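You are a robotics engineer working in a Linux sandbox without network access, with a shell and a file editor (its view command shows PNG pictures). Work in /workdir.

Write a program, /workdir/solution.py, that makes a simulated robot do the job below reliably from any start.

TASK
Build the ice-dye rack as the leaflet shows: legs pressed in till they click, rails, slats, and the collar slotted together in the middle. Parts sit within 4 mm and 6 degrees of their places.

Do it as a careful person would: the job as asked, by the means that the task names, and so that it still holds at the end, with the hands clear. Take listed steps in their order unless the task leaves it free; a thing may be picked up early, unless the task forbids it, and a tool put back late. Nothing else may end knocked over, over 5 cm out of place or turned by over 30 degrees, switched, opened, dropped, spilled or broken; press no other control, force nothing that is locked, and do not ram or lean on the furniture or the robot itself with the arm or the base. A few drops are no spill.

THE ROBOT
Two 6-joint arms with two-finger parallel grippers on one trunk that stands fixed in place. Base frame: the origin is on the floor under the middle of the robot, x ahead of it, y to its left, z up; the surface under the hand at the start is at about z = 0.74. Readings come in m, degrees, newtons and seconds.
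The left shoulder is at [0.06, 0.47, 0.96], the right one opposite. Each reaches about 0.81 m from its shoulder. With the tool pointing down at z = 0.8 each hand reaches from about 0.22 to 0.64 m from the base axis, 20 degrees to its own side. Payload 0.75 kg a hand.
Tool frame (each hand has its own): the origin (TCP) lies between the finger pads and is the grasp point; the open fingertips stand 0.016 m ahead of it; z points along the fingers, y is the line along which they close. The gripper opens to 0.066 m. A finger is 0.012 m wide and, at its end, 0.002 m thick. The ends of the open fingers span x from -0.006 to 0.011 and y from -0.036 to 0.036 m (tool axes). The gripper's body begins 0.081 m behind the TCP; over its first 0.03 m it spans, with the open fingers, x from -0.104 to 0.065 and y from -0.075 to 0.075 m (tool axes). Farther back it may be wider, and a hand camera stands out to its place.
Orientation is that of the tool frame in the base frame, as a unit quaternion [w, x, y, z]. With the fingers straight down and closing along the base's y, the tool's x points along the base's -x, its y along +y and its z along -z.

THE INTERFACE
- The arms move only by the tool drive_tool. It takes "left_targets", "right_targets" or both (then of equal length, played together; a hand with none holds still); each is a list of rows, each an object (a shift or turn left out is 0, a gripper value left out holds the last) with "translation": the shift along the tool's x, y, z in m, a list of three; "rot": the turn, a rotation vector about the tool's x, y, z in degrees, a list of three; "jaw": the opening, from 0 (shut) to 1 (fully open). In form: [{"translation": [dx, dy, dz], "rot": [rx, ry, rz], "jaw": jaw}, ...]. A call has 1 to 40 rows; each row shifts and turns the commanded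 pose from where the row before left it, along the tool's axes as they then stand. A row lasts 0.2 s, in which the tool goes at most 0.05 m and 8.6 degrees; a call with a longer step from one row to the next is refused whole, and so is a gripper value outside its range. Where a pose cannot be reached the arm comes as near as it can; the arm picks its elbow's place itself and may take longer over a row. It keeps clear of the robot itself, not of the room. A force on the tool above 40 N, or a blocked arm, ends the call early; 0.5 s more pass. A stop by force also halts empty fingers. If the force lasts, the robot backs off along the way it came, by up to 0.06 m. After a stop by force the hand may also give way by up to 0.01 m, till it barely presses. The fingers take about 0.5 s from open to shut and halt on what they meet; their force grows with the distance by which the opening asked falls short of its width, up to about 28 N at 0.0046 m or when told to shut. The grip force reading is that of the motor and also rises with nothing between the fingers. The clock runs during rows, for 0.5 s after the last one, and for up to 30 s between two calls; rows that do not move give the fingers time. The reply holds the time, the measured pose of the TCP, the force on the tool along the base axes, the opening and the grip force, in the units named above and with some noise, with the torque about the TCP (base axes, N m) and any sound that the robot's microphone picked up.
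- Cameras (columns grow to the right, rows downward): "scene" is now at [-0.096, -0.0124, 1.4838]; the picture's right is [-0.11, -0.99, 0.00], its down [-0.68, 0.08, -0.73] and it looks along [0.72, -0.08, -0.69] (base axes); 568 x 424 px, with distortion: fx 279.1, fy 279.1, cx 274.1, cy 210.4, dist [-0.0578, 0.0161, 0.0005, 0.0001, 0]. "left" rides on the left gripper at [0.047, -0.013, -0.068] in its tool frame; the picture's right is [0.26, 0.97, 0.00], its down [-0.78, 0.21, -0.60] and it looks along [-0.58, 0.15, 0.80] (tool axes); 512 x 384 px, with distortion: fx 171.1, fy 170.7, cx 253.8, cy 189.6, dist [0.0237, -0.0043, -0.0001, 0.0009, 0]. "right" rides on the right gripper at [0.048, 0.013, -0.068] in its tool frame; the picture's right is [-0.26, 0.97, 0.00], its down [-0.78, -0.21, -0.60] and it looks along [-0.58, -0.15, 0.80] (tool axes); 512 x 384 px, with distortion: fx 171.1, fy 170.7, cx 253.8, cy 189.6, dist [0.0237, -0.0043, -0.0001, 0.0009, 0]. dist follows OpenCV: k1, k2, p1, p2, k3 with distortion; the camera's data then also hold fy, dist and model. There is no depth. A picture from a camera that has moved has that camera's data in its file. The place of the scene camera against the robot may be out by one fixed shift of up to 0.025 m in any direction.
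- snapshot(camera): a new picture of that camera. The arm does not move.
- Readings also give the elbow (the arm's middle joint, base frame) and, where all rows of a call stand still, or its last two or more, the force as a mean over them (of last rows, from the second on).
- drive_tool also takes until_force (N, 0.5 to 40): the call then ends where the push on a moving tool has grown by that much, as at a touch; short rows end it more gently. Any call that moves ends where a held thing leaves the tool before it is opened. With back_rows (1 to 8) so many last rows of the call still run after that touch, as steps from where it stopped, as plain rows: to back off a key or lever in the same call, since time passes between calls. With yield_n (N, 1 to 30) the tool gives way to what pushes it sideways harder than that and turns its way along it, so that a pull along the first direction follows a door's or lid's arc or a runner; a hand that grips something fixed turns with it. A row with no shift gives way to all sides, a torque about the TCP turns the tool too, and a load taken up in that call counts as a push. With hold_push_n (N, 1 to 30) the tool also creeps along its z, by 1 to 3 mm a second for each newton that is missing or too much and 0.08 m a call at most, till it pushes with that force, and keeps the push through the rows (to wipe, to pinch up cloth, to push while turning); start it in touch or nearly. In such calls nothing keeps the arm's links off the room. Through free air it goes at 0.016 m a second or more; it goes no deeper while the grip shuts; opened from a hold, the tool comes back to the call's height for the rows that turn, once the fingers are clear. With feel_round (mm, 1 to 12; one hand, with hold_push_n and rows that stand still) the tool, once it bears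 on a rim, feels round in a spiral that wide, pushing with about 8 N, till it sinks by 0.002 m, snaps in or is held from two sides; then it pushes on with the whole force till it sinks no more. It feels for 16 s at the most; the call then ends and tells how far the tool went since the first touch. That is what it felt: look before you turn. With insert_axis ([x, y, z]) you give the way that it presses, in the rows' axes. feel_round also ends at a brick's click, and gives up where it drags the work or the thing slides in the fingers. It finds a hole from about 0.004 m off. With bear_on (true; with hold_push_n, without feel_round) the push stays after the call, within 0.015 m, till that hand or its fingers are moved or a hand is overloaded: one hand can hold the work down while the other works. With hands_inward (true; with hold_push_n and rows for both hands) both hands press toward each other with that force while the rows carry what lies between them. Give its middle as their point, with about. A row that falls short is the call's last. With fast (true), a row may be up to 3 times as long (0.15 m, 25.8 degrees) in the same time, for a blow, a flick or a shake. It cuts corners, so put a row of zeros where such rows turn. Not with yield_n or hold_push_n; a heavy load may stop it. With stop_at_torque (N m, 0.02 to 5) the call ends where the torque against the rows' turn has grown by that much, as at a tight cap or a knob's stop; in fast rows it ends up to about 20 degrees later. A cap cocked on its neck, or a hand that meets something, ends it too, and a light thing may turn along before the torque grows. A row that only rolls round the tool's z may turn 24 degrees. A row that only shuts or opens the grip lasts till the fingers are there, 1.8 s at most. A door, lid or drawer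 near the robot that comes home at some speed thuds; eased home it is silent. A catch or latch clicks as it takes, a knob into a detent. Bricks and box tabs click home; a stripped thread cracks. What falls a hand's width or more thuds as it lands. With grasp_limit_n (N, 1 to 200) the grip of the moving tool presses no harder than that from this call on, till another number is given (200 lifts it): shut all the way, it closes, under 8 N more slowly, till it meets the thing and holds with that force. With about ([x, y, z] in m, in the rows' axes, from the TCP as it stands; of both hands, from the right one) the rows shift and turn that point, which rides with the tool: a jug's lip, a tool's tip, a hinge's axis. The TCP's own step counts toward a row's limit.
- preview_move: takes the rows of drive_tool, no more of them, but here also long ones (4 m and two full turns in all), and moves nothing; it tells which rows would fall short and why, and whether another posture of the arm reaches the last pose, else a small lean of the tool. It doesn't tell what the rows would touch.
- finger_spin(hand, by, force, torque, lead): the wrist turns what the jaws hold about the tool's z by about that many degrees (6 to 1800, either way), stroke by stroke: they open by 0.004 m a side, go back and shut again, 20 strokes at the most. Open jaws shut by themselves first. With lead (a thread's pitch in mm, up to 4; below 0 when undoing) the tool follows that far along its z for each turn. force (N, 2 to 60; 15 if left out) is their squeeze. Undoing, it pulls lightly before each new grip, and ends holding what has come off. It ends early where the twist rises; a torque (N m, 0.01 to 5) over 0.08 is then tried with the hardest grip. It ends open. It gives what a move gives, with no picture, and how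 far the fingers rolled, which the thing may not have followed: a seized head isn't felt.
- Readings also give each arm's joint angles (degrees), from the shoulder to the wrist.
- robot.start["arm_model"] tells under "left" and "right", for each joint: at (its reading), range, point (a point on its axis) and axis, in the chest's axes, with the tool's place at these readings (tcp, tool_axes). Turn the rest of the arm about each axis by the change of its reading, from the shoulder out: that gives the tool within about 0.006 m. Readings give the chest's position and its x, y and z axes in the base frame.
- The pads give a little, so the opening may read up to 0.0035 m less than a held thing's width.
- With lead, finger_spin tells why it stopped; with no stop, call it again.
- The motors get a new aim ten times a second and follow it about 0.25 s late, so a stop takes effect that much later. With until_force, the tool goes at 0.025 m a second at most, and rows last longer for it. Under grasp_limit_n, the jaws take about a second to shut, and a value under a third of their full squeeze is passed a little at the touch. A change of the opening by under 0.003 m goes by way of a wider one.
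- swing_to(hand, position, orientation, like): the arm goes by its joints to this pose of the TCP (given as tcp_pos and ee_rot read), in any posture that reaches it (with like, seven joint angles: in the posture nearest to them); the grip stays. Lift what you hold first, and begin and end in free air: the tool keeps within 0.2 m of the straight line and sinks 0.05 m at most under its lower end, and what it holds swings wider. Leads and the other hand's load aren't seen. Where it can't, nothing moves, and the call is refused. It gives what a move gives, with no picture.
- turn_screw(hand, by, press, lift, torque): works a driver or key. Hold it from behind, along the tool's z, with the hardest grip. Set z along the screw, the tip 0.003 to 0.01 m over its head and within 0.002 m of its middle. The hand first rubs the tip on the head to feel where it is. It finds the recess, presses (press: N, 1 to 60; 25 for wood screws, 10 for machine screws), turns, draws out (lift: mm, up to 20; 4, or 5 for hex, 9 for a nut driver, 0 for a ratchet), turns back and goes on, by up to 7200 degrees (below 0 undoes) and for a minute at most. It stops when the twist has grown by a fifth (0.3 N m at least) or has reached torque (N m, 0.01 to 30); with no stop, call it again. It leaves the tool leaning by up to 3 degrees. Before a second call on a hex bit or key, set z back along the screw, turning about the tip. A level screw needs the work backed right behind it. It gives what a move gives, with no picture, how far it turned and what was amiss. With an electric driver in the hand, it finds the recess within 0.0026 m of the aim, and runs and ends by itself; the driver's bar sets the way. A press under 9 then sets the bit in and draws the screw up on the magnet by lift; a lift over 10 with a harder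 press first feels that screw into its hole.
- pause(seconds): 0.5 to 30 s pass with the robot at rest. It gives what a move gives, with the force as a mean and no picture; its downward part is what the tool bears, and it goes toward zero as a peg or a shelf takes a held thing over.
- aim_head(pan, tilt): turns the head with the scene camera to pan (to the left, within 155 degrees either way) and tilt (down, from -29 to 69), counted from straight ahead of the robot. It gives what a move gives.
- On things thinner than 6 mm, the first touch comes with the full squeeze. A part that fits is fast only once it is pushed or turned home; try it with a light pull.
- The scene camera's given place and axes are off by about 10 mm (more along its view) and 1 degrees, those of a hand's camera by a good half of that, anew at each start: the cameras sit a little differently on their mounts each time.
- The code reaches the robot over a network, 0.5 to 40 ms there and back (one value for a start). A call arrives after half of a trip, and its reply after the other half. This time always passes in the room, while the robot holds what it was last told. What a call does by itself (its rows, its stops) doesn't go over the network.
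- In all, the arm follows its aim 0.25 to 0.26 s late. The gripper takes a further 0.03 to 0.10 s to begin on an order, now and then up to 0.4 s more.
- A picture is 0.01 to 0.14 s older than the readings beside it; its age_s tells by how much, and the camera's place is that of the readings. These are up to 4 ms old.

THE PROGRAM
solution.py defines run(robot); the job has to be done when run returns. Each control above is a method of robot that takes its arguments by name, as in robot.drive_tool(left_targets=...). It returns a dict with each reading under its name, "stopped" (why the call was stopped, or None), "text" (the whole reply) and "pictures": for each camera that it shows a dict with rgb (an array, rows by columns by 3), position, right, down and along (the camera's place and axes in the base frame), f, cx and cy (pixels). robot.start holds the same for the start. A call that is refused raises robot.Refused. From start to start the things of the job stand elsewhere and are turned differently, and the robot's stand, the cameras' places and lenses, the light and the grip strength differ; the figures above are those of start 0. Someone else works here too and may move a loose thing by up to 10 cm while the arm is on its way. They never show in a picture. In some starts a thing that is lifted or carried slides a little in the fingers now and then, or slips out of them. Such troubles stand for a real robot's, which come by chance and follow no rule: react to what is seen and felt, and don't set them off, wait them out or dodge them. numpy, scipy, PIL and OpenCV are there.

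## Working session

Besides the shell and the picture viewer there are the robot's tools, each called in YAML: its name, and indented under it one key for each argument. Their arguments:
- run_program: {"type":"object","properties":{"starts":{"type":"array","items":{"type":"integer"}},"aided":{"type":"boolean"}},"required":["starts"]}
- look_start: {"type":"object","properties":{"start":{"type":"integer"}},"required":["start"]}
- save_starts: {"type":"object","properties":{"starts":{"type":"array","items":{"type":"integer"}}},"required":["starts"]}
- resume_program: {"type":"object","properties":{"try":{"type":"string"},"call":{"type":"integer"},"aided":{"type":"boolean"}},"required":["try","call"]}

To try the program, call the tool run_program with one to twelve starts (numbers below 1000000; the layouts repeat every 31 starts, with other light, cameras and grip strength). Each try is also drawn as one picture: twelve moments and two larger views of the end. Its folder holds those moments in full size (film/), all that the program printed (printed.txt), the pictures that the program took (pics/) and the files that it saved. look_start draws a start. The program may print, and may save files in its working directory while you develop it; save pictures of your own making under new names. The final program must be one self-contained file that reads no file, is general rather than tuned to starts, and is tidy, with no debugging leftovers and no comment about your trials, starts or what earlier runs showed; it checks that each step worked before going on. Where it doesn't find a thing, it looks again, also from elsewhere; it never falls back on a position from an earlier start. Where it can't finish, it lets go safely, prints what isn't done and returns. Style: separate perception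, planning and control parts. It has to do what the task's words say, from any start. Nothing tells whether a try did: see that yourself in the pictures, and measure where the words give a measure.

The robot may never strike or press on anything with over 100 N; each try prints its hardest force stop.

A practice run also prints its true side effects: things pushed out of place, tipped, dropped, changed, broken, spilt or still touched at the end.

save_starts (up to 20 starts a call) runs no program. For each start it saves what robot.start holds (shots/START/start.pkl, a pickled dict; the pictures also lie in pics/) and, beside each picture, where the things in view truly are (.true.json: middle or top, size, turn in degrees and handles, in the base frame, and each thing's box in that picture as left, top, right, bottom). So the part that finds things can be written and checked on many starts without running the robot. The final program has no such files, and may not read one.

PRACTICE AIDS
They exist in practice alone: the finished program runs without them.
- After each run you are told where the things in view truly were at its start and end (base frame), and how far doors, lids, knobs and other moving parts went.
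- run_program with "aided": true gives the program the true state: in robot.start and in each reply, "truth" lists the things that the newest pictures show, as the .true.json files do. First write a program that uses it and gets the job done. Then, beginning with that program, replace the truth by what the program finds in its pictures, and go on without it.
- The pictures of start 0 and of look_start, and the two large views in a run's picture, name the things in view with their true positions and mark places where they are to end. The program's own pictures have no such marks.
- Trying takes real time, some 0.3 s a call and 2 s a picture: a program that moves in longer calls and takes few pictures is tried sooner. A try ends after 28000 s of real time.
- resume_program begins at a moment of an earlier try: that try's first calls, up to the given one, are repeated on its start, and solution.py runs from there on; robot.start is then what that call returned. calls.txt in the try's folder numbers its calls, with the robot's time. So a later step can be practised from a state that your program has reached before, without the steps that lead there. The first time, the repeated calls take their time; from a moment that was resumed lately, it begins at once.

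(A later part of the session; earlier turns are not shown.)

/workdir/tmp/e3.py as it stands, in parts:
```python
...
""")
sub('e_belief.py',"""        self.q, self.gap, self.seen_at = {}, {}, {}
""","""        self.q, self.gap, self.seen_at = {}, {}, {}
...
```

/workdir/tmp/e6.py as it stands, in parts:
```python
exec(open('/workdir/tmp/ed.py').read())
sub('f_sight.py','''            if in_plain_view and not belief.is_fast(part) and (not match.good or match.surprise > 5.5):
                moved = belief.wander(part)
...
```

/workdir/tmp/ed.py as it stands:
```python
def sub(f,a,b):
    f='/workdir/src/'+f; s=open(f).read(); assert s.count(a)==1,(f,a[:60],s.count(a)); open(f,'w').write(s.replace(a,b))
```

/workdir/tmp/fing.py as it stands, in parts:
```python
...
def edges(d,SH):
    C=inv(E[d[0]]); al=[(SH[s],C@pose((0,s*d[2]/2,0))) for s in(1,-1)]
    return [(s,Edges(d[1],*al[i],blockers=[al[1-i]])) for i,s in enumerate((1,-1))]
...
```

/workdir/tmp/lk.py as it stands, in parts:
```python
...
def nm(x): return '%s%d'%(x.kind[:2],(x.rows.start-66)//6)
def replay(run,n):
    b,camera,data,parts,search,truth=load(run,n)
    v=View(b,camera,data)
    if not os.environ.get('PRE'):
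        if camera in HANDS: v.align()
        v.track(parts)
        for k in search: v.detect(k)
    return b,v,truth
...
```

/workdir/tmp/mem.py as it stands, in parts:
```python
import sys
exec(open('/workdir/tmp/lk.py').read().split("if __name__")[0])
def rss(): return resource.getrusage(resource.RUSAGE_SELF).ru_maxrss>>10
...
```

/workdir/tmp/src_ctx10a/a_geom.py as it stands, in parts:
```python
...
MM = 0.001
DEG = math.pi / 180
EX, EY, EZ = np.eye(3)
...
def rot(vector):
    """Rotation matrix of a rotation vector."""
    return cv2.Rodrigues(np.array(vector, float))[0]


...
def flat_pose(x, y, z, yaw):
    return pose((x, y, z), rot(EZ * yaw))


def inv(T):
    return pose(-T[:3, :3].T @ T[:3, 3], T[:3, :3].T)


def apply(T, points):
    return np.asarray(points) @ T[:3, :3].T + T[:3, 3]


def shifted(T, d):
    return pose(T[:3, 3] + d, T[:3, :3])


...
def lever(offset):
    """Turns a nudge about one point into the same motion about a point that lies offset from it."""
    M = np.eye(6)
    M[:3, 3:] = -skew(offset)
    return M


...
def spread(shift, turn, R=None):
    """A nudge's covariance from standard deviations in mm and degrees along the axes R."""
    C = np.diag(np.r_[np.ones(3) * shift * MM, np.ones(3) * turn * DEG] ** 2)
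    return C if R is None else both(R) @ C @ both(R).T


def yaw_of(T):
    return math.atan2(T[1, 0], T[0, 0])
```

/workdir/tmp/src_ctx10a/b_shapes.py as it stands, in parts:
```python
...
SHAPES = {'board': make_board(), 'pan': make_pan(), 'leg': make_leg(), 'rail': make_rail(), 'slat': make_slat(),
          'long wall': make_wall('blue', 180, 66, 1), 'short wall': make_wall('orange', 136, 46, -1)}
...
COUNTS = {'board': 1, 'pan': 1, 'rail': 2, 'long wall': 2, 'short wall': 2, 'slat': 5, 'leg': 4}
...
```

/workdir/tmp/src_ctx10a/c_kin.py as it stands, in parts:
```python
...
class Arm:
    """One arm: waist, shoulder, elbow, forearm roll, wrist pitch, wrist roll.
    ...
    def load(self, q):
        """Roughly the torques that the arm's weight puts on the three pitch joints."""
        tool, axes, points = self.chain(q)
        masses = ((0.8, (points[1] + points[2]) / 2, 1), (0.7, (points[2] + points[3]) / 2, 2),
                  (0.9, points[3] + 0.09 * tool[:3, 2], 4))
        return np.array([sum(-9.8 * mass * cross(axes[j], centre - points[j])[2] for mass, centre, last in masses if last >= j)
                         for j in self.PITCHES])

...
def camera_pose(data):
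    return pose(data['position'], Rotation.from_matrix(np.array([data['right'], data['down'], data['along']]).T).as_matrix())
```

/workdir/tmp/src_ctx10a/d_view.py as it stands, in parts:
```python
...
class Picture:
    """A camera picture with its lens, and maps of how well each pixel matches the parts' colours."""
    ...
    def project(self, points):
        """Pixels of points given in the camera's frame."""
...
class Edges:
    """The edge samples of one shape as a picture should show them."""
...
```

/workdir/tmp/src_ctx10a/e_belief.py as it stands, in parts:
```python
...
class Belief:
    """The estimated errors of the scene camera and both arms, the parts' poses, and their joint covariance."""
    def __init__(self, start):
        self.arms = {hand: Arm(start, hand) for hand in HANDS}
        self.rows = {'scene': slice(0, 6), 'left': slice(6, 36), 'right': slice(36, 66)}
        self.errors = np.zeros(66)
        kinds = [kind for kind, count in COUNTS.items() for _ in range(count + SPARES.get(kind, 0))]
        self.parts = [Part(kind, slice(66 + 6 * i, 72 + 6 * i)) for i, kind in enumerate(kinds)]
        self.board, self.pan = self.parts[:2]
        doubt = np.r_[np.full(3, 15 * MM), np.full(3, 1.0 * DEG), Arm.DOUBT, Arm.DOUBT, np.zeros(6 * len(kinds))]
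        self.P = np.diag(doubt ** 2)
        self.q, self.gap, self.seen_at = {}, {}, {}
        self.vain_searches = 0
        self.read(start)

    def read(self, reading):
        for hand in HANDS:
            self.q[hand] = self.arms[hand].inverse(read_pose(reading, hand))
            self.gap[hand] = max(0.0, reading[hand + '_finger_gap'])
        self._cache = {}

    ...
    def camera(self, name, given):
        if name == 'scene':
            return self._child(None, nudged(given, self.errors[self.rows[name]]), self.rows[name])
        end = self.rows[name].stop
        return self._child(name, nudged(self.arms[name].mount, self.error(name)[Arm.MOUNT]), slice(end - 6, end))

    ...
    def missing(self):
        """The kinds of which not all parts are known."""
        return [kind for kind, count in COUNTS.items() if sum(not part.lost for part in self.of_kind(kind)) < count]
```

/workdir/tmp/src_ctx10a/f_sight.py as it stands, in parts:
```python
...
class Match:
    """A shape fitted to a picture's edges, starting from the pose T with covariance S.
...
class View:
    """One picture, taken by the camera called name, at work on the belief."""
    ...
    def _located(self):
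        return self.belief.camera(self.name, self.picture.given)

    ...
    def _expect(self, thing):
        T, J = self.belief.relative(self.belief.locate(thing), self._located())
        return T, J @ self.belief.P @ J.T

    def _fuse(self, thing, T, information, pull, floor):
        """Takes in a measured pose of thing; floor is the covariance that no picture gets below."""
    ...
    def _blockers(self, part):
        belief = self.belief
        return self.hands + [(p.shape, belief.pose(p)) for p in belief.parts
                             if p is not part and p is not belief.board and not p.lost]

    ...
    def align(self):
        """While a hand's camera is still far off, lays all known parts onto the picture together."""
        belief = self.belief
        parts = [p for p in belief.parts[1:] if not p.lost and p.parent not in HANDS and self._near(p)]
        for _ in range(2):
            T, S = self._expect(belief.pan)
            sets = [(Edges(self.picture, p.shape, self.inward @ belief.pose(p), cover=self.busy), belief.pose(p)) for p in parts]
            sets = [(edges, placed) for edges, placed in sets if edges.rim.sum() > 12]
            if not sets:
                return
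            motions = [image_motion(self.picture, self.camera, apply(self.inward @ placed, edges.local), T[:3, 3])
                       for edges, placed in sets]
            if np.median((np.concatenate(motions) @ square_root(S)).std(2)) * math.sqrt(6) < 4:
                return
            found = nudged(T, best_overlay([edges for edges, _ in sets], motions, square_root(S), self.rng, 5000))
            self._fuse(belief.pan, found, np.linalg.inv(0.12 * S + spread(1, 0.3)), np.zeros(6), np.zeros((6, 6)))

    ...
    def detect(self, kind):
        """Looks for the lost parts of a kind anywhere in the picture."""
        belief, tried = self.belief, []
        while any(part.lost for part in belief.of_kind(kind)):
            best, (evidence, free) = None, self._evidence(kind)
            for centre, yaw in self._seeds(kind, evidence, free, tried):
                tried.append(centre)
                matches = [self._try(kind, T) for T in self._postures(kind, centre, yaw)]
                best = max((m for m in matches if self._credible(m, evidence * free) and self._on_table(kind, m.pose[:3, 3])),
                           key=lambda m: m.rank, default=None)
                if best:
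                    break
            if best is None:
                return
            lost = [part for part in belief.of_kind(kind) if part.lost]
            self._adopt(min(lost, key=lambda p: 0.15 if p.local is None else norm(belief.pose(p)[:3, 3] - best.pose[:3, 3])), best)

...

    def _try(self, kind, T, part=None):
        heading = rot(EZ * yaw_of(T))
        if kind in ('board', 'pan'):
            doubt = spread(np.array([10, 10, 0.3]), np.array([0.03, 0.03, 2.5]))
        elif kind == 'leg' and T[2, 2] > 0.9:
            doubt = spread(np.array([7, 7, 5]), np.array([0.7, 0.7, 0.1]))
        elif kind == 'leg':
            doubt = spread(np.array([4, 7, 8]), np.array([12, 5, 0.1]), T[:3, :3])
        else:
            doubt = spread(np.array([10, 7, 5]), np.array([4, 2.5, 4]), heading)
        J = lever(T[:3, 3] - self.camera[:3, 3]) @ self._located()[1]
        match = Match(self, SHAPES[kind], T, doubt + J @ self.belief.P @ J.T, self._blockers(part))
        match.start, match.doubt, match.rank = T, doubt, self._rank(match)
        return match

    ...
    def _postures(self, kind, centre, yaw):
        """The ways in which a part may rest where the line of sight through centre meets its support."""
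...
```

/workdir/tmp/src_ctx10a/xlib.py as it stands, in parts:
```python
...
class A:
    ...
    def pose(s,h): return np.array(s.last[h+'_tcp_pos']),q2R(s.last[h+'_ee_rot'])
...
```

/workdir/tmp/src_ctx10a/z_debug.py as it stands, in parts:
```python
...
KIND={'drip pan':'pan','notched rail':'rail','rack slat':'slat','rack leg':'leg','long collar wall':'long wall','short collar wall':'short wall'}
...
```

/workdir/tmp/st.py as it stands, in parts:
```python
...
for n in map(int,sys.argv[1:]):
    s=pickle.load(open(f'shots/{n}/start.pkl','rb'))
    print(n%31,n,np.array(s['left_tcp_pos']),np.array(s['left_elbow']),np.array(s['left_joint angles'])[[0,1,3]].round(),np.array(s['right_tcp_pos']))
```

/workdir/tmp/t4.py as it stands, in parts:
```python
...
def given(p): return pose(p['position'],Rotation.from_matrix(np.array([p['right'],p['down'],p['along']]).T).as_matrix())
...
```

```bash
cd /workdir; cat tmp/off.py | head -30; cat > tmp/ai.py <<'E'
exec(open('/workdir/tmp/off.py').read())
s,out=pickle.load(open('runs/025_start142/out.pkl','rb'))
print(np.array(s['arm_model']['left']['range']))
def ray(k,u,v):
    d=list(out[k]['pictures'].values())[0]
    K=np.array([[d['f'],0,d['cx']],[0,d.get('fy',d['f']),d['cy']],[0,0,1]])
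    x,y=cv2.undistortPoints(np.array([[[u,v]]],float),K,np.array(d['dist']))[0,0]
    return np.array(d['position']),x*np.array(d['right'])+y*np.array(d['down'])+np.array(d['along'])
def at(k,u,v,ax,val):
    p,r=ray(k,u,v); return p+r*(val-p[ax])/r[ax]
np.set_printoptions(precision=3,suppress=True)
for k in range(3): print(ray(k,0,0)[0])
a=at(0,873-568,96,1,0.575); print('front top',a)
b=at(1,214,137,1,0.575); print('rear top',b)
for uv in [(233,223),(238,272),(229,73),(237,167)]: print('rear',uv,at(1,*uv,0,b[0]))
for uv in [(487,215),(445,76),(435,163)]: print('front',uv,at(1,*uv,0,a[0]))
for uv in [(840,178),(815,262),(773,64)]: print('front',uv,at(0,uv[0]-568,uv[1],0,a[0]))
E
timeout 100 python3 tmp/ai.py
```

```text
import os; os.environ['OMP_NUM_THREADS']=os.environ['OPENBLAS_NUM_THREADS']='1'
import resource; resource.setrlimit(resource.RLIMIT_DATA,(1400<<20,1400<<20))
import sys,pickle,json,time,glob
for f in sorted(glob.glob('/workdir/src/[a-w]_*.py')): exec(compile(open(f).read(),f,'exec'))
np.set_printoptions(precision=2,suppress=True,linewidth=200)
KIND={'drip pan':'pan','notched rail':'rail','rack slat':'slat','rack leg':'leg','long collar wall':'long wall','short collar wall':'short wall'}
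def draw(pic,items,flip=True,scale=2,box=None,gamma=1.0):
    im=cv2.resize((255*(pic.rgb/255)**gamma).astype(np.uint8)[:,:,::-1],None,fx=scale,fy=scale,interpolation=cv2.INTER_CUBIC).copy()
    for uv,col in items:
        for u in uv: cv2.circle(im,(int(round((u[0]+0.5)*scale*16-8)),int(round((u[1]+0.5)*scale*16-8))),10,col,-1,cv2.LINE_AA,4)
    if box: im=im[box[1]*scale:box[3]*scale,box[0]*scale:box[2]*scale]
    return im[::-1,::-1].copy() if flip else im
def grid(ims,cols,out='/workdir/tmp/a.png'):
    ims=list(ims); h=max(i.shape[0] for i in ims); w=max(i.shape[1] for i in ims)
    ims=[np.pad(i,((0,h-i.shape[0]),(0,w-i.shape[1]),(0,0))) for i in ims]
    while len(ims)%cols: ims.append(ims[0]*0)
    cv2.imwrite(out,np.vstack([np.hstack(ims[i:i+cols]) for i in range(0,len(ims),cols)]))
def overlay(v,scale=2,box=None,gamma=1.0):
    it=[]
    for p in v.belief.parts:
        if p.local is None: continue
        e=Edges(v.picture,p.shape,v.inward@v.belief.pose(p),v.in_front(p.shape,v.belief.pose(p),v._blockers(p)),v.cover,spacing=3)
        m=v.matches.get(p); it.append((e.uv,(0,0,255) if p.lost else (0,255,0) if m and m.good else (0,255,255) if m else (255,255,0)))
    return draw(v.picture,it,flip=v.name!='scene',scale=scale,box=box,gamma=gamma)
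def compare(b,truth):
    """errors of the belief against truth (mm), and the truth things that are missed"""
    out=[];missed=[];used=set()
    pairs=np.array([b.pose(p)[:3,3]-t['centre'] for t in truth if t['name'] in KIND for p in b.parts if p.kind==KIND[t['name']] and not p.lost] or [np.zeros(3)])
    votes=(np.linalg.norm(pairs[:,None,:2]-pairs[None,:,:2],axis=2)<0.012)*(np.linalg.norm(pairs[:,:2],axis=1)<0.07)[:,None]
    off=pairs[votes[votes.sum(1).argmax()]].mean(0) if votes.any() else np.zeros(3)
[[-175.  175.]
 [-104.   70.]
 [   0.    0.]
 [   2.  178.]
 [-175.  175.]
 [-105.  126.]
 [-175.  175.]]
[-0.129  0.093  1.501]
[-0.196  0.12   1.501]
[-0.268  0.105  1.501]
front top [0.36  0.575 1.317]
rear top [-0.247  0.575  1.32 ]
rear (233, 223) [-0.247  0.796  0.99 ]
rear (238, 272) [-0.247  0.809  0.792]
rear (229, 73) [-0.247  1.206  1.284]
rear (237, 167) [-0.247  1.302  0.897]
front (487, 215) [0.36  0.67  1.069]
front (445, 76) [0.36  0.998 1.312]
front (435, 163) [0.36  0.925 1.078]
front (840, 178) [0.36  0.686 1.07 ]
front (815, 262) [0.36  0.84  0.634]
front (773, 64) [0.36  0.996 1.324]
```

```bash
cd /workdir; RAW=1 S=2 BOX=120,60,450,260 C=2 timeout 200 python3 tmp/lk.py 024_start147 1
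```

```text
1 scene bo0:0.47/1.0 lo4:0.86/1.0 lo5:0.90/1.0 sh7:0.91/1.0 sh8:0.90/1.0 sl10:0.96/1.0 sl11:0.96/1.0 sl12:0.96/1.0 sl13:0.96/1.0 le17:0.91/1.0 le18:0.84/1.0 le19:0.80/0.9 le20:0.79/1.0
```

View /workdir/tmp/a.png

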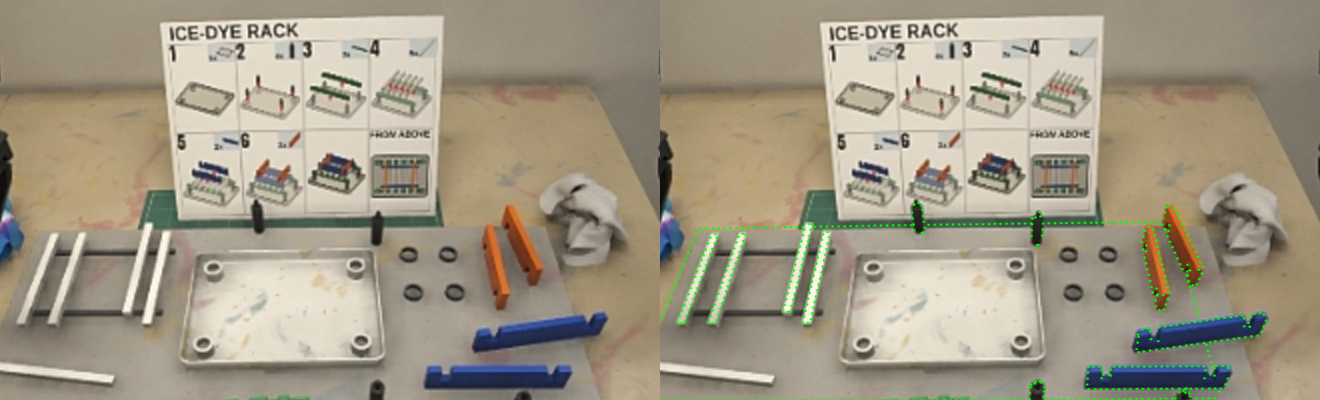

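```bash
cd /workdir; RAW=1 S=2 BOX=40,130,480,340 C=1 timeout 200 python3 tmp/lk.py 024_start147 1; cat src/d_view.py | sed -n 1,125p
```

```text
1 scene bo0:0.47/1.0 lo4:0.86/1.0 lo5:0.90/1.0 sh7:0.91/1.0 sh8:0.90/1.0 sl10:0.96/1.0 sl11:0.96/1.0 sl12:0.96/1.0 sl13:0.96/1.0 le17:0.91/1.0 le18:0.84/1.0 le19:0.80/0.9 le20:0.79/1.0


# ======================================================================================
# Perception, part 1: one picture
# ======================================================================================
GAMMA = 2.2


def ramp(value, low, high):
    return np.clip((value - low) / (high - low), 0, 1)


def sample(image, uv):
    """Bilinear look-up of an image at pixel positions of any leading shape."""
    flat = np.asarray(uv, np.float32).reshape(-1, 2)
    rows = -(-max(len(flat), 1) // 1024)
    grid = np.zeros((rows * 1024, 2), np.float32)
    grid[:len(flat)] = flat
    values = cv2.remap(image, grid.reshape(rows, 1024, 2), None, cv2.INTER_LINEAR, borderMode=cv2.BORDER_REPLICATE)
    return values.reshape((-1,) + image.shape[2:])[:len(flat)].reshape(np.shape(uv)[:-1] + image.shape[2:])


class Picture:
    """A camera picture with its lens, and maps of how well each pixel matches the parts' colours."""

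    def __init__(self, data):
        self.rgb = np.asarray(data['rgb'], np.float32)
        self.height, self.width = self.rgb.shape[:2]
        self.focal = np.array([data['f'], data.get('fy', data['f'])])
        self.centre = np.array([data['cx'], data['cy']])
        self.dist = np.array(data.get('dist', np.zeros(5)), float)
        self.given = camera_pose(data)
        self.smooth = cv2.GaussianBlur(self.rgb, (0, 0), 0.6)
        self.light = cv2.GaussianBlur((self.rgb / 255) ** GAMMA, (0, 0), 0.6)
        self.maps, self.slopes = self._colour_maps(), {}

    def _colour_maps(self):
        logs = np.log(self.smooth + 10)
        coarse = logs[::4, ::4].reshape(-1, 3)
        tint = coarse - coarse[:, 1:2]
        plain = (coarse[:, 1] > math.log(70)) & (coarse.max(1) < math.log(255)) & (np.abs(tint).max(1) < 0.6)
        plain &= (tint[:, 0] > -0.1) & (tint[:, 2] < 0.1)
        if plain.sum() > 200:
            warmth = tint[:, 0] - tint[:, 2]
            logs = logs - np.median(tint[plain & (warmth <= np.percentile(warmth[plain], 45))], 0).astype(np.float32)
        r, g, b = np.moveaxis(logs, 2, 0)
        self.level = np.ascontiguousarray((r + g + b) / 3)
        tinted = np.maximum(np.maximum(r, g), b) - np.minimum(np.minimum(r, g), b)
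        self.neutral = ramp(tinted, 0.42, 0.2)
        return {'green': ramp(g - np.maximum(r, b), 0.08, 0.3) * ramp(b - r, 0.42, 0.25),
                'blue': ramp(b - np.maximum(r, g), 0.1, 0.4),
                'orange': ramp(r - g, 0.2, 0.45) * ramp(r - b, 0.4, 0.7),
                'grey': ramp(tinted, 0.24, 0.1)}

    def project(self, points):
        """Pixels of points given in the camera's frame."""
        xy = points[..., :2] / np.maximum(points[..., 2:], 1e-3)
        x, y = xy[..., 0], xy[..., 1]
        r2 = np.minimum(x * x + y * y, 4.0)
        k1, k2, p1, p2, k3 = self.dist
        radial = 1 + r2 * (k1 + r2 * (k2 + r2 * k3))
        bent = np.stack([x * radial + 2 * p1 * x * y + p2 * (r2 + 2 * x * x),
                         y * radial + 2 * p2 * x * y + p1 * (r2 + 2 * y * y)], -1)
        return bent * self.focal + self.centre

    def rays(self, uv):
        """Directions in the camera's frame, with z = 1, through pixels."""
        points = np.concatenate([(uv - self.centre) / self.focal, np.ones(np.shape(uv)[:-1] + (1,))], -1)
        for _ in range(5):
            points[..., :2] += (uv - self.project(points)) / self.focal
        return points

    def inside(self, uv, margin=4):
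        return ((uv[..., 0] > margin) & (uv[..., 0] < self.width - 1 - margin)
                & (uv[..., 1] > margin) & (uv[..., 1] < self.height - 1 - margin))

    def paint(self, mask, points):
        """Fills the outline of a convex solid whose corners are given in the camera's frame."""
        ahead = points[:, 2] > 0.005
        if ahead.any():
            front, back = points[ahead][:, None], points[~ahead][None]
            cuts = front + (back - front) * (front[..., 2:] - 0.005) / (front[..., 2:] - back[..., 2:])
            uv = self.project(np.vstack([points[ahead], cuts.reshape(-1, 3)]))
            cv2.fillConvexPoly(mask, cv2.convexHull(np.round(uv.clip(-8000, 8000) * 4).astype(np.int32)), 1, cv2.LINE_8, 2)

    def slope(self, colour, blur):
        """A saturated gradient field that points into things of that colour (or toward the brighter side)."""
        key = (colour if colour in self.maps else 'level', blur)
        if key not in self.slopes:
            soft = cv2.GaussianBlur(self.maps.get(colour, self.level), (0, 0), blur)
            field = np.dstack([cv2.Sobel(soft, cv2.CV_32F, *order, scale=1 / 8) for order in ((1, 0), (0, 1))])
            knee = (0.12 if colour in self.maps else 0.07) / math.hypot(blur, 0.9)
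            self.slopes[key] = field / (np.linalg.norm(field, axis=2, keepdims=True) + np.float32(knee))
        return self.slopes[key]


class Edges:
    """The edge samples of one shape as a picture should show them."""

    def __init__(self, picture, shape, T, blockers=(), cover=None, spacing=1.5):
        """T is the shape's pose in the camera's frame; blockers are (shape, pose) pairs; cover masks the fingers."""
        self.picture, self.shape = picture, shape
        eye = inv(T)[:3, 3]
        table = shape.outline(eye)
        points = apply(T, table[:, :3])
        uv = picture.project(points)
        step = picture.project(points + table[:, 3:6] @ T[:3, :3].T) - uv
        length = np.linalg.norm(step, axis=1)
        normal = unit(step)[:, ::-1] * (1, -1)

        def across(vectors):
            return ((picture.project(points + 0.1 * vectors @ T[:3, :3].T) - uv) * normal).sum(1) * 10

        normal *= np.where(across(table[:, 6:9] * MM) > 0, -1, 1)[:, None]
        rim, near, far = table[:, 9] > 0, np.abs(across(table[:, 11:14])), np.abs(across(table[:, 14:17]))
        keep = (points[:, 2] > 0.02) & (rim | (np.minimum(near, far) > 2.5))
        ticks = np.floor(np.cumsum(np.where(keep, np.minimum(length, spacing), 0)) / spacing + 0.5)
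        keep &= np.diff(ticks, prepend=0) > 0
        keep[keep] = ~shape.hides(eye, table[keep, :3])
        self.possible = int((keep & rim).sum())
        keep &= picture.inside(uv)
        if cover is not None:
            keep[keep] = ~cover[uv[keep, 1].astype(int), uv[keep, 0].astype(int)]
        for other, placed in blockers:
            if keep.any():
```

View /workdir/tmp/a.png

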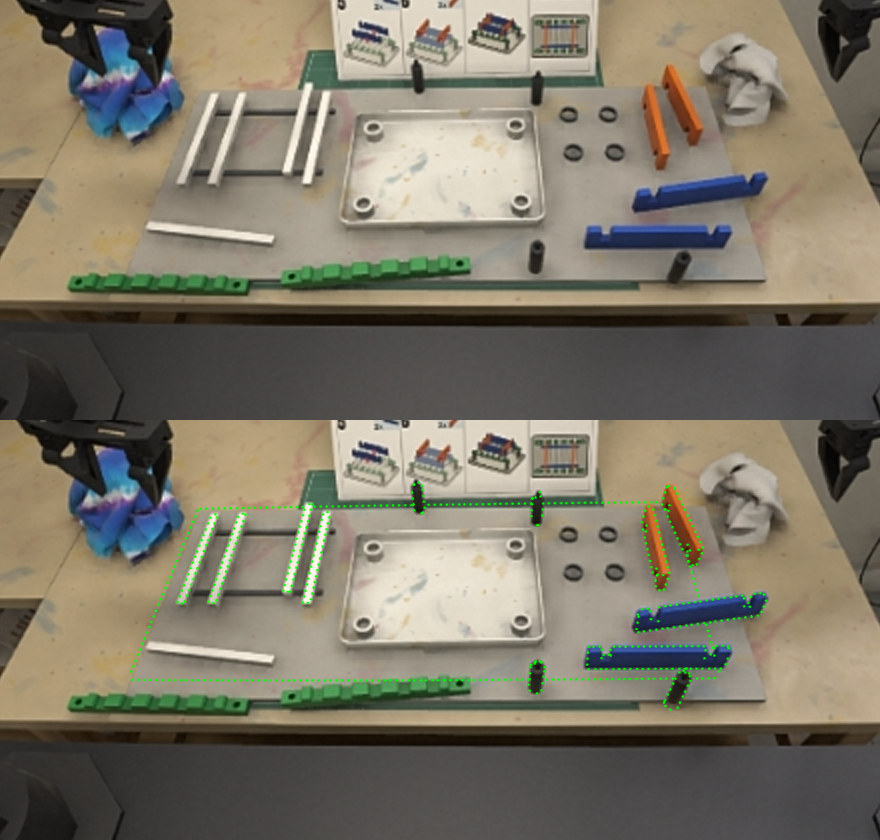

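```bash
cd /workdir; grep -n "def make_board" -A22 src/b_shapes.py; grep -n "FITTINGS\|LEAFLET\|BOARD_TOP\|TABLE\b" src/b_shapes.py; cat > tmp/x.py <<'E'
exec(open('/workdir/tmp/lk.py').read())
b,v,truth=replay('024_start147',1)
for t in truth: print(t['name'],t['centre'],t['size'],t['yaw'],t['tilt'])
print(b.pose(b.board), b.errors[:6]*[1000,1000,1000,57,57,57])
for i in range(31):
    for c in ('scene','left','right'):
        T=json.load(open(f'shots/{i}/pics/000_{c}.true.json'))['things']
        o=[(t['name'],t['centre'],t['size']) for t in T if t['name'] not in KIND]
        if o: print(i,o)
E
timeout 200 python3 tmp/x.py
```

```text
224:def make_board():
225-    """The work board; z = 0 is its top."""
226-    shape = Shape('grey', (340, 820, 18), grain=8.0)
227-    for out, reach, run, span in rectangle_sides(170, 410):
228-        a, b = out * reach - run * span, out * reach + run * span
229-        shape.line(a, b, EZ, out, -out * 50, -EZ * 9, weight=0.2)
230-        shape.line(a - EZ * 9, b - EZ * 9, -EZ, out, -out * 50, EZ * 9, weight=0.2)
231-    shape.box((-170, -410, -9), (170, 410, 0))
232-    return shape.finish()
233-
234-
235-def make_fittings():
236-    """The leg rings and the slat rests, in the board's frame."""
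237-    shape = Shape('grey', (340, 820, 12), grain=8.0)
238-    for x, y in itertools.product((30, 105), (-185, -245)):
239-        shape.box((x - 12, y - 12, 0), (x + 12, y + 12, 6))
240-    for x in (2, 117):
241-        shape.box((x - 3, 165, 0), (x + 3, 385, 6))
242-    return shape.finish()
243-
244-
245-def make_leaflet():
246-    """The leaflet and its stand, in the board's frame."""
294:FITTINGS, LEAFLET = make_fittings(), make_leaflet()
297:TABLE, BOARD_TOP, PAN_FLOOR = 0.740, 0.749, -0.009
drip pan [0.45, 0.066, 0.761] [0.27, 0.2, 0.024] -89.0 0
notched rail [0.268, 0.425, 0.751] [0.236, 0.018, 0.022] 90.0 0
notched rail [0.284, 0.144, 0.76] [0.236, 0.018, 0.022] 95.0 0
rack slat [0.508, 0.435, 0.761] [0.012, 0.18, 0.012] -90.0 0
rack slat [0.508, 0.39, 0.761] [0.012, 0.18, 0.012] -90.0 0
rack slat [0.341, 0.374, 0.755] [0.012, 0.18, 0.012] -7.0 0
rack slat [0.527, 0.287, 0.761] [0.012, 0.18, 0.012] -90.0 0
rack slat [0.508, 0.255, 0.761] [0.012, 0.18, 0.012] -90.0 0
long collar wall [0.327, -0.21, 0.769] [0.18, 0.01, 0.04] -90.0 0
short collar wall [0.517, -0.24, 0.769] [0.136, 0.01, 0.04] 180.0 0
long collar wall [0.398, -0.28, 0.769] [0.18, 0.01, 0.04] -81.0 0
short collar wall [0.562, -0.288, 0.769] [0.136, 0.01, 0.04] 8.0 0
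rack leg [0.615, 0.112, 0.781] [0.018, 0.018, 0.065] -166.0 0
rack leg [0.279, -0.227, 0.781] [0.018, 0.018, 0.065] 85.0 0
rack leg [0.587, -0.072, 0.781] [0.018, 0.018, 0.065] -153.0 0
rack leg [0.294, -0.055, 0.781] [0.018, 0.018, 0.065] -74.0 0
[[ 1.    0.01  0.    0.51]
 [-0.01  1.   -0.    0.09]
 [-0.    0.    1.    0.75]
 [ 0.    0.    0.    1.  ]] [1.18 0.45 9.9  1.83 0.33 0.13]
```

```bash
cd /workdir; cat > tmp/x.py <<'E'
exec(open('/workdir/tmp/lk.py').read())
np.set_printoptions(precision=3)
b,v,truth=replay('024_start147',1)
for p in b.parts:
    if p.local is not None: print(p.kind,b.pose(p)[:3,3])
print(v.picture.given, v.camera, v.picture.focal,v.picture.centre)
for t in truth[:3]+truth[-4:]: print(t['name'],v.picture.project(apply(inv(v.picture.given),np.array(t['centre']))),t['box'])
c=np.array([[x,y,0.749] for x in (0.28,0.62) for y in (-0.345,0.475)])
print((v.picture.project(apply(inv(v.picture.given),c))-(40,130))*2)
E
timeout 200 python3 tmp/x.py
```

```text
board [0.508 0.093 0.749]
long wall [ 0.421 -0.301  0.772]
long wall [ 0.342 -0.223  0.781]
short wall [ 0.597 -0.314  0.771]
short wall [ 0.55  -0.262  0.77 ]
slat [0.578 0.3   0.755]
slat [0.559 0.411 0.755]
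slat [0.556 0.266 0.755]
slat [0.559 0.46  0.755]
leg [ 0.632 -0.086  0.78 ]
leg [0.666 0.11  0.78 ]
leg [ 0.311 -0.253  0.756]
leg [ 0.319 -0.064  0.78 ]
[[-0.    -0.766  0.643 -0.104]
 [-1.     0.    -0.     0.   ]
 [ 0.    -0.643 -0.766  1.472]
 [ 0.     0.     0.     1.   ]] [[ 0.002 -0.77   0.639 -0.103]
 [-0.999  0.019  0.026  0.   ]
 [-0.032 -0.638 -0.769  1.481]
 [ 0.     0.     0.     1.   ]] [311.  310.9] [274.1 210.4]Traceback (most recent call last):
  File "/workdir/tmp/x.py", line 7, in <module>
    for t in truth[:3]+truth[-4:]: print(t['name'],v.picture.project(apply(inv(v.picture.given),np.array(t['centre']))),t['box'])
                                                                                                                        ~^^^^^^^
KeyError: 'box'
```

```bash
cd /workdir; sed -n 125,231p src/d_view.py; cat tmp/t14.py; cat > tmp/x.py <<'E'
exec(open('/workdir/tmp/off.py').read())
from scipy.optimize import least_squares
np.set_printoptions(precision=1)
R=[]
for f in sorted(glob.glob('/workdir/shots/*/start.pkl')):
    s=pickle.load(open(f,'rb')); pic=Picture(s['pictures']['scene'])
    T=json.load(open(f.replace('start.pkl','pics/000_scene.true.json')))['things']
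    T=[t for t in T if t['name'] in KIND and t['tilt']==0 and t['centre'][2]>0.758 and not ('wall' in t['name'] and t['centre'][2]<0.765) and 'pan' not in t['name']]
    cube=np.array(list(itertools.product((-.5,.5),repeat=3)))
    def res(x):
        C=pic.given@pose(x[:3]*MM,rot(x[3:]*DEG)); o=[]
        for t in T:
            uv=pic.project(apply(inv(C)@flat_pose(*t['centre'],t['yaw']*DEG),cube*t['size']))
            o+=list((uv.min(0)+uv.max(0))/2-(np.array(t['box'][:2])+t['box'][2:])/2)
        return np.r_[o,x[:3]/40,x[3:]/3]
    r=least_squares(res,np.zeros(6),loss='cauchy'); R.append(r.x)
R=np.array(R); print(len(R),R.mean(0),R.std(0),np.abs(R).max(0)); print(np.sort(R[:,2]))
E
timeout 300 python3 tmp/x.py
```

```text
            if keep.any():
                back = inv(placed)
                keep[keep] = ~other.hides(back[:3, 3], apply(back, points[keep]))
        self.local, self.uv, self.normal, self.rim = table[keep, :3], uv[keep], normal[keep], rim[keep]
        self.weight = table[keep, 10] * np.maximum(length[keep], spacing) / 1.5
        self.count = len(self.uv)

    def subset(self, rows):
        part = copy.copy(self)
        for name in ('local', 'uv', 'normal', 'rim', 'weight'):
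            setattr(part, name, getattr(self, name)[rows])
        part.count = len(part.uv)
        return part

    def search(self, reach):
        """For each sample, the offset along its normal to the best edge within reach pixels, and its quality."""
        picture, colour = self.picture, self.shape.colour
        steps = np.arange(-2 * reach - 5, 2 * reach + 6) * 0.5
        line = self.uv[:, None] + self.normal[:, None] * steps[:, None]
        side = self.normal[:, None, ::-1] * (0.8, -0.8)
        profile = (sample(picture.smooth, line - side) + sample(picture.smooth, line + side)) / 2
        change = profile[:, 2:] - profile[:, :-2]
        strength = np.linalg.norm(change, axis=2)[:, 3:-3]
        left, here, right = strength[:, :-2], strength[:, 1:-1], strength[:, 2:]
        noise = 2.0 + 0.02 * profile[:, 5:-5].mean(2)
        quality = here ** 2 / (here ** 2 + noise ** 2 * 2) * (here >= left) * (here > right)
        rim = self.rim[:, None]
        if colour in picture.maps:
            member = sample(picture.maps[colour], line)
            a, b = np.maximum(member[:, 1:-9], member[:, :-10]), member[:, 10:]
            quality *= np.where(rim, a * (1 - 0.7 * b), 0.6 * a * b)
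        elif colour == 'dark':
            contrast = np.log((profile[:, :-10].mean(2) + 10) / (profile[:, 10:].mean(2) + 10))
            quality *= np.where(rim, ramp(contrast, -0.05, -0.4), 0.3 * ramp(np.abs(contrast), 0.5, 0.3))
        else:
            quality *= (change.sum(2)[:, 4:-4] < 0) * sample(picture.neutral, line)[:, 3:-7]
        offsets = steps[5:-5]
        best = (quality * np.exp(-0.5 * (offsets / (0.8 * reach)) ** 2)).argmax(1)
        rows = np.arange(self.count)
        return self.pinpoint(offsets[best]), quality[rows, best]

    def pinpoint(self, offsets):
        """Refines edge offsets in linear light, where blur doesn't favour the brighter side."""
        steps = np.arange(-5, 6) * 0.5
        line = self.uv[:, None] + self.normal[:, None] * (offsets[:, None] + steps)[..., None]
        side = self.normal[:, None, ::-1] * (0.8, -0.8)
        profile = sample(self.picture.light, line - side) + sample(self.picture.light, line + side)
        change = profile[:, 2:] - profile[:, :-2]
        rise = (change * unit(change[:, 3:6].sum(1))[:, None]).sum(2)
        peak = rise[:, 2:-2].argmax(1) + 2
        rows = np.arange(self.count)
        l, c, r = rise[rows, peak - 2], rise[rows, peak], rise[rows, peak + 2]
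        return offsets + steps[peak + 1] + (0.5 * (l - r) / np.minimum(l - 2 * c + r, -1e-6)).clip(-0.5, 0.5)

    def gradient(self, points):
        """How each sample's offset along its normal changes with its position in the camera's frame."""
        pull = self.normal * self.picture.focal / points[:, 2:]
        return np.c_[pull, -(pull * points[:, :2]).sum(1) / points[:, 2]]

    def agreement(self, uv, blur):
        """Per sample, how well the picture shows its edge at the pixels uv (any number of trials)."""
        along = -(sample(self.picture.slope(self.shape.colour, blur), uv) * self.normal.astype(np.float32)).sum(-1)
        return np.where(self.rim, -along if self.shape.colour == 'dark' else along, 0) * self.picture.inside(uv, 1)


def square_root(covariance):
    values, vectors = np.linalg.eigh(covariance)
    return vectors * np.sqrt(values.clip(0, None))


def image_motion(picture, camera, points, pivot):
    """Pixel motion (N, 2, 6) of points (camera frame) per nudge about pivot, given in the camera's parent frame."""
    depth = points[:, 2]
    rows = np.zeros((len(points), 2, 3))
    rows[:, 0, 0], rows[:, 1, 1] = picture.focal[0] / depth, picture.focal[1] / depth
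    rows[:, :, 2] = -picture.focal * points[:, :2] / depth[:, None] ** 2
    rows = rows @ camera[:3, :3].T
    return np.concatenate([rows, cross((apply(camera, points) - pivot)[:, None], rows)], 2)


def best_overlay(edge_sets, motions, root, rng, trials=1500):
    """The likeliest displacement (a draw from root @ normal) that lays the silhouettes onto the picture's edges."""
    total = sum(e.rim.sum() for e in edge_sets)
    picks = [np.flatnonzero(e.rim)[::max(1, round(min(total / 260, e.rim.sum() / 25)))] for e in edge_sets]
    modes = [m[p] @ root for m, p in zip(motions, picks)]
    stacked = np.concatenate(modes).reshape(-1, root.shape[1])
    if len(stacked) < 16:
        return np.zeros(len(root))
    _, size, basis = np.linalg.svd(stacked / math.sqrt(len(stacked) / 2), full_matrices=False)
    if size[0] < 0.8:
        return np.zeros(len(root))
    modes = [(m @ basis.T).astype(np.float32) for m in modes]
    parts = [e.subset(p) for e, p in zip(edge_sets, picks)]
    worth = sum(e.weight.clip(0, 1).sum() for e in parts)
    draws = rng.normal(size=(int(trials * min(1, size[0] * size[1] / 30 + 0.15)), len(size))) * 1.3
    draws[:, 3:] *= 0.3
    draws[0] = 0
    for blur, spread in ((3.0, 2.0), (2.0, 1.2), (1.2, 0.6), (1.0, 0.3), (0.8, 0)):
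        score = -0.004 * (draws ** 2).sum(1)
        for e, m in zip(parts, modes):
            uv = e.uv.astype(np.float32) + (draws.astype(np.float32) @ m.reshape(-1, len(size)).T).reshape(len(draws), -1, 2)
            score += e.agreement(uv, blur) @ e.weight.clip(0, 1) / worth
        best = draws[np.argsort(-score)[:int(4 + 10 * spread)]]
        noise = rng.normal(size=(300 // len(best), len(best), len(size))) * np.minimum(spread / (size + 1e-9), 0.6)
        noise[0] = 0
        draws = (best + noise).reshape(-1, len(size))
    return root @ basis.T @ best[0]
# show where false legs get adopted in the survey replay
exec(open('/workdir/tmp/off.py').read())
ims=[]
_ad=View._adopt
def ad(self,part,m):
    _ad(self,part,m)
    if part.kind=='leg':
        d=min(norm(np.array(t['centre'])-m.pose[:3,3]) for t in TR if t['name']=='rack leg')
        ev,free=self._evidence('leg'); ins=sample(ev,(m.edges.uv-1.4*m.edges.normal)[m.edges.rim]).mean()
        lv=sample(self.picture.level,(m.edges.uv-1.4*m.edges.normal)[m.edges.rim]); 
        pts=apply(self.inward@m.pose,np.linspace(-.025,.015,9)[:,None]*EZ); core=sample(self.picture.level,self.picture.project(pts))
        rgb=sample(self.picture.smooth,self.picture.project(pts)).mean(0)
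        print(S,self.name,'d%.0f'%(d*1000),'up' if m.pose[2,2]>.7 else 'ly','sc %.2f bal %.2f seen %.2f size %.0f ins %.2f core %.2f'%(m.score,m.balance,m.seen,m.size,ins,self._board_level()-np.median(core)),rgb.round(),'FALSE' if d>0.03 else '')
        if d>0.03 or os.environ.get('ALL'):
            u=self.picture.project(apply(self.inward,m.pose[:3,3])).astype(int); x,y=np.clip(u-40,0,(self.picture.width-80,self.picture.height-80))
            ims.append(draw(self.picture,[(m.edges.uv,(0,0,255))],False,3,(x,y,x+80,y+80)))
View._adopt=ad
for S in map(int,sys.argv[2:]):
    log=pickle.load(open(f'runs/010_start{S}/log.pkl','rb')); b=Belief(log[0][1])
    TR=json.load(open(glob.glob(f'shots/{S%31}/pics/*scene.true.json')[0])); TR=TR if isinstance(TR,list) else TR['things']
    for e in log[1:]:
        if e[0]=='snap': TR+=e[5]
    for e in log[1:]:
        if e[0]!='snap': continue
        b.read(e[4]); v=View(b,e[1],e[3])
        if e[1]!='scene': v.align(); v.track([p for p in b.parts])
        for k in list(COUNTS)[e[1]!='scene':]: v.detect(k)
if ims: grid(ims,6,sys.argv[1])Traceback (most recent call last):
  File "/workdir/tmp/x.py", line 16, in <module>
    r=least_squares(res,np.zeros(6),loss='cauchy'); R.append(r.x)
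    return func(*args, **kwargs)
    vector_fun = VectorFunction(
        fun_wrapped,
    ...<6 lines>...
        workers=workers
    )
    self._update_fun()
    ~~~~~~~~~~~~~~~~^^
    self.f = self.fun_wrapped(xp_copy(self.x))
             ~~~~~~~~~~~~~~~~^^^^^^^^^^^^^^^^^
    return np.atleast_1d(self.fun(x))
                         ~~~~~~~~^^^
    return self.f(x, *self.args, **self.kwargs)
           ~~~~~~^^^^^^^^^^^^^^^^^^^^^^^^^^^^^^
  File "/workdir/tmp/x.py", line 14, in res
    o+=list((uv.min(0)+uv.max(0))/2-(np.array(t['box'][:2])+t['box'][2:])/2)
                                              ~^^^^^^^
KeyError: 'box'
```

```bash
cd /workdir; sed -i "s/T=\[t for t in T if t\['name'\] in KIND and/T=[t for t in T if 'box' in t and t['name'] in KIND and/" tmp/x.py; timeout 300 python3 tmp/x.py
```

```text
51 [-2.9  4.8 12.2 -0.3  0.1 -0. ] [ 8.8 13.5 12.9  0.8  0.5  0.7] [26.7 53.2 45.3  3.   2.   2. ]
[-14.7 -11.7 -11.7 -11.4  -5.1  -4.6  -2.3  -1.7  -0.4   0.9   4.5   5.    5.3   5.6   7.    7.2   7.4   7.8   8.8   9.1   9.1   9.3  10.   10.2  10.3  10.7  14.5  14.5  14.6  15.   15.6  15.9  16.9
  17.   17.   17.7  18.3  19.3  19.8  19.9  20.6  21.2  21.4  21.8  24.2  24.5  27.2  32.   40.6  43.1  45.3]
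```

```bash
cd /workdir; cat tmp/ed.py; grep -n "def spread" -A8 src/a_geom.py; cat > tmp/e1.py <<'E'
exec(open('/workdir/tmp/ed.py').read())
sub('e_belief.py',"""        doubt = np.r_[np.full(3, 15 * MM), np.full(3, 1.0 * DEG), Arm.DOUBT, Arm.DOUBT, np.zeros(6 * len(kinds))]
        self.P = np.diag(doubt ** 2)
""","""        self.P = np.diag(np.r_[np.zeros(6), Arm.DOUBT, Arm.DOUBT, np.zeros(6 * len(kinds))] ** 2)
        self.P[:6, :6] = spread(np.array([15, 15, 25]), 1.0, camera_pose(start['pictures']['scene'])[:3, :3])
""")
sub('f_sight.py',"""        for _ in range(2):
            T, S = self._expect(belief.pan)
            sets = [(Edges(self.picture, p.shape, self.inward @ belief.pose(p), cover=self.busy), belief.pose(p)) for p in parts]
            sets = [(edges, placed) for edges, placed in sets if edges.rim.sum() > 12]
            if not sets:
                return
""","""        for _ in range(2):
            sets = [(Edges(self.picture, p.shape, self.inward @ belief.pose(p), cover=self.busy), belief.pose(p)) for p in parts]
            sets = [(edges, placed) for edges, placed in sets if edges.rim.sum() > 12]
            if not sets:
                return
            anchor = next(p for p in (belief.pan, belief.board, *parts) if not p.lost)
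            T, S = self._expect(anchor)
""")
sub('f_sight.py',"self._fuse(belief.pan, found,","self._fuse(anchor, found,")
sub('f_sight.py',"""                matches = [self._try(kind, T) for T in self._postures(kind, centre, yaw)]
""","""                ranges = np.linspace(0.92, 1.06, 8) if kind == 'board' else (1.0,)
                matches = [self._try(kind, T, scale=scale) for T in self._postures(kind, centre, yaw) for scale in ranges]
""")
sub('f_sight.py',"""    def _try(self, kind, T, part=None):
        heading = rot(EZ * yaw_of(T))
""","""    def _try(self, kind, T, part=None, scale=1.0):
        \"\"\"Fits a kind of part that may rest at about T, beginning at scale times its distance from the camera.\"\"\"
        heading, sight = rot(EZ * yaw_of(T)), T[:3, 3] - self.camera[:3, 3]
""")
sub('f_sight.py',"""        J = lever(T[:3, 3] - self.camera[:3, 3]) @ self._located()[1]
        match = Match(self, SHAPES[kind], T, doubt + J @ self.belief.P @ J.T, self._blockers(part))
""","""        J = lever(sight) @ self._located()[1]
        match = Match(self, SHAPES[kind], shifted(T, sight * (scale - 1)), doubt + J @ self.belief.P @ J.T, self._blockers(part))
""")
E
python3 tmp/e1.py; cat > tmp/s1.py <<'E'
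# first scene look of all runs, from a fresh belief
exec(open('/workdir/tmp/lk.py').read())
runs=sys.argv[1:] or sorted(os.path.basename(r) for r in glob.glob('/workdir/runs/0[12]*') if os.path.exists(r+'/looks/001.pkl'))
seen=set()
for run in runs:
    S=run.split('start')[1]
    if S in seen: continue
    try: b0,camera,data,parts,search,truth=load(run,1)
    except Exception as e: continue
    if camera!='scene' or not truth: continue
    seen.add(S)
    b=Belief(pickle.load(open(f'/workdir/runs/{run}/looks/start.pkl','rb'))); b.q,b.gap=b0.q,b0.gap
    v=View(b,camera,data)
    for k in os.environ.get('K','board,pan').split(',') if os.environ.get('K')!='all' else COUNTS: v.detect(k)
    pan=[t for t in truth if t['name']=='drip pan']
    print(S,' '.join('%s%.2f'%(nm(p)[:1],m.score) for p,m in list(v.matches.items())[:2]),'pan err',None if b.pan.lost or not pan else ((b.pose(b.pan)[:2,3]-pan[0]['centre'][:2])*1000).round(),'along %.0f'%(b.errors[:3]@v.camera[:3,2]*1000),b.missing() if os.environ.get('K')=='all' else '',end=' | ',flush=True)
E
timeout 550 python3 tmp/s1.py
```

```text
def sub(f,a,b):
    f='/workdir/src/'+f; s=open(f).read(); assert s.count(a)==1,(f,a[:60],s.count(a)); open(f,'w').write(s.replace(a,b))
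122:def spread(shift, turn, R=None):
123-    """A nudge's covariance from standard deviations in mm and degrees along the axes R."""
124-    C = np.diag(np.r_[np.ones(3) * shift * MM, np.ones(3) * turn * DEG] ** 2)
125-    return C if R is None else both(R) @ C @ both(R).T
126-
127-
128-def yaw_of(T):
129-    return math.atan2(T[1, 0], T[0, 0])
1 b0.87 p0.81 pan err [-3. -2.] along 25  | 3 b0.84 p0.69 pan err [7. 5.] along 27  | 4 b0.71 p0.66 pan err [ 3. 15.] along 3  | 7 b0.78 p0.73 pan err [ 9. -9.] along 11  | 35 b0.72 p0.70 pan err [  7. -10.] along 4  | 40 b0.88 p0.71 pan err [ 17. -10.] along 6  | 41 b0.68 p0.66 pan err [10. 10.] along 22  | 43 b0.85 p0.69 pan err [1. 8.] along 31  | 39 b0.70 p0.75 pan err [-8. 15.] along 8  | 44 b0.87 p0.76 pan err [ 1. -3.] along 27  | 31 b0.84 p0.74 pan err [-5.  8.] along 25  | 33 b0.79 p0.77 pan err [ 9. 17.] along 16  | 42 b0.76 p0.76 pan err [8. 9.] along 21  | 50 b0.81 p0.81 pan err [-8. -0.] along 23  | 63 b0.84 p0.66 pan err [30.  4.] along 17  | 65 b0.86 p0.75 pan err [10.  9.] along 12  | 67 b0.83 p0.77 pan err [28. -4.] along 20  | 82 b0.93 p0.74 pan err [  7. -22.] along 18  | 87 b0.79 p0.74 pan err [10. -3.] along 20  | 88 b0.84 p0.75 pan err [-6.  4.] along 30  | 90 b0.84 p0.73 pan err [-0.  8.] along 21  | 92 b0.74 p0.75 pan err [4. 1.] along 23  | 100 b0.77 p0.78 pan err [  7. -16.] along 23  | 101 b0.74 p0.78 pan err [23.  1.] along 25  | 102 b0.87 p0.76 pan err [0. 7.] along -2  | 103 b0.70 p0.74 pan err [9. 0.] along 17  | 105 b0.89 p0.65 pan err [ 9. 12.] along 4  | 106 b0.89 p0.82 pan err [ 16. -24.] along 26  | 107 b0.70 p0.79 pan err [ -4. -14.] along 18  | 108 b0.74 p0.79 pan err [  5. -27.] along 34  | 113 b0.91 p0.71 pan err [ 9. 28.] along 17  | 97 b0.77 p0.76 pan err [15. -5.] along 35  | 98 b0.82 p0.74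 pan err [0. 1.] along 10  | 99 b0.75 p0.71 pan err [13. -4.] along 12  | 129 b0.83 p0.82 pan err [-8. -4.] along 21  | 132 b0.71 p0.75 pan err [ 3. -9.] along 24  | 138 b0.75 p0.84 pan err [ 21. -10.] along 13  | 139 b0.82 p0.75 pan err [15. 15.] along 15  | 140 b0.82 p0.73 pan err [ 10. -16.] along 20  | 141 b0.76 p0.70 pan err [ 9. 22.] along -2  | 142 b0.86 p0.74 pan err [ 18. -15.] along 25  | 145 b0.73 p0.76 pan err [  4. -12.] along 29  | 146 b0.76 p0.75 pan err [8. 9.] along 31  | 147 b0.73 p0.80 pan err [ 10. -12.] along 31  | 
```

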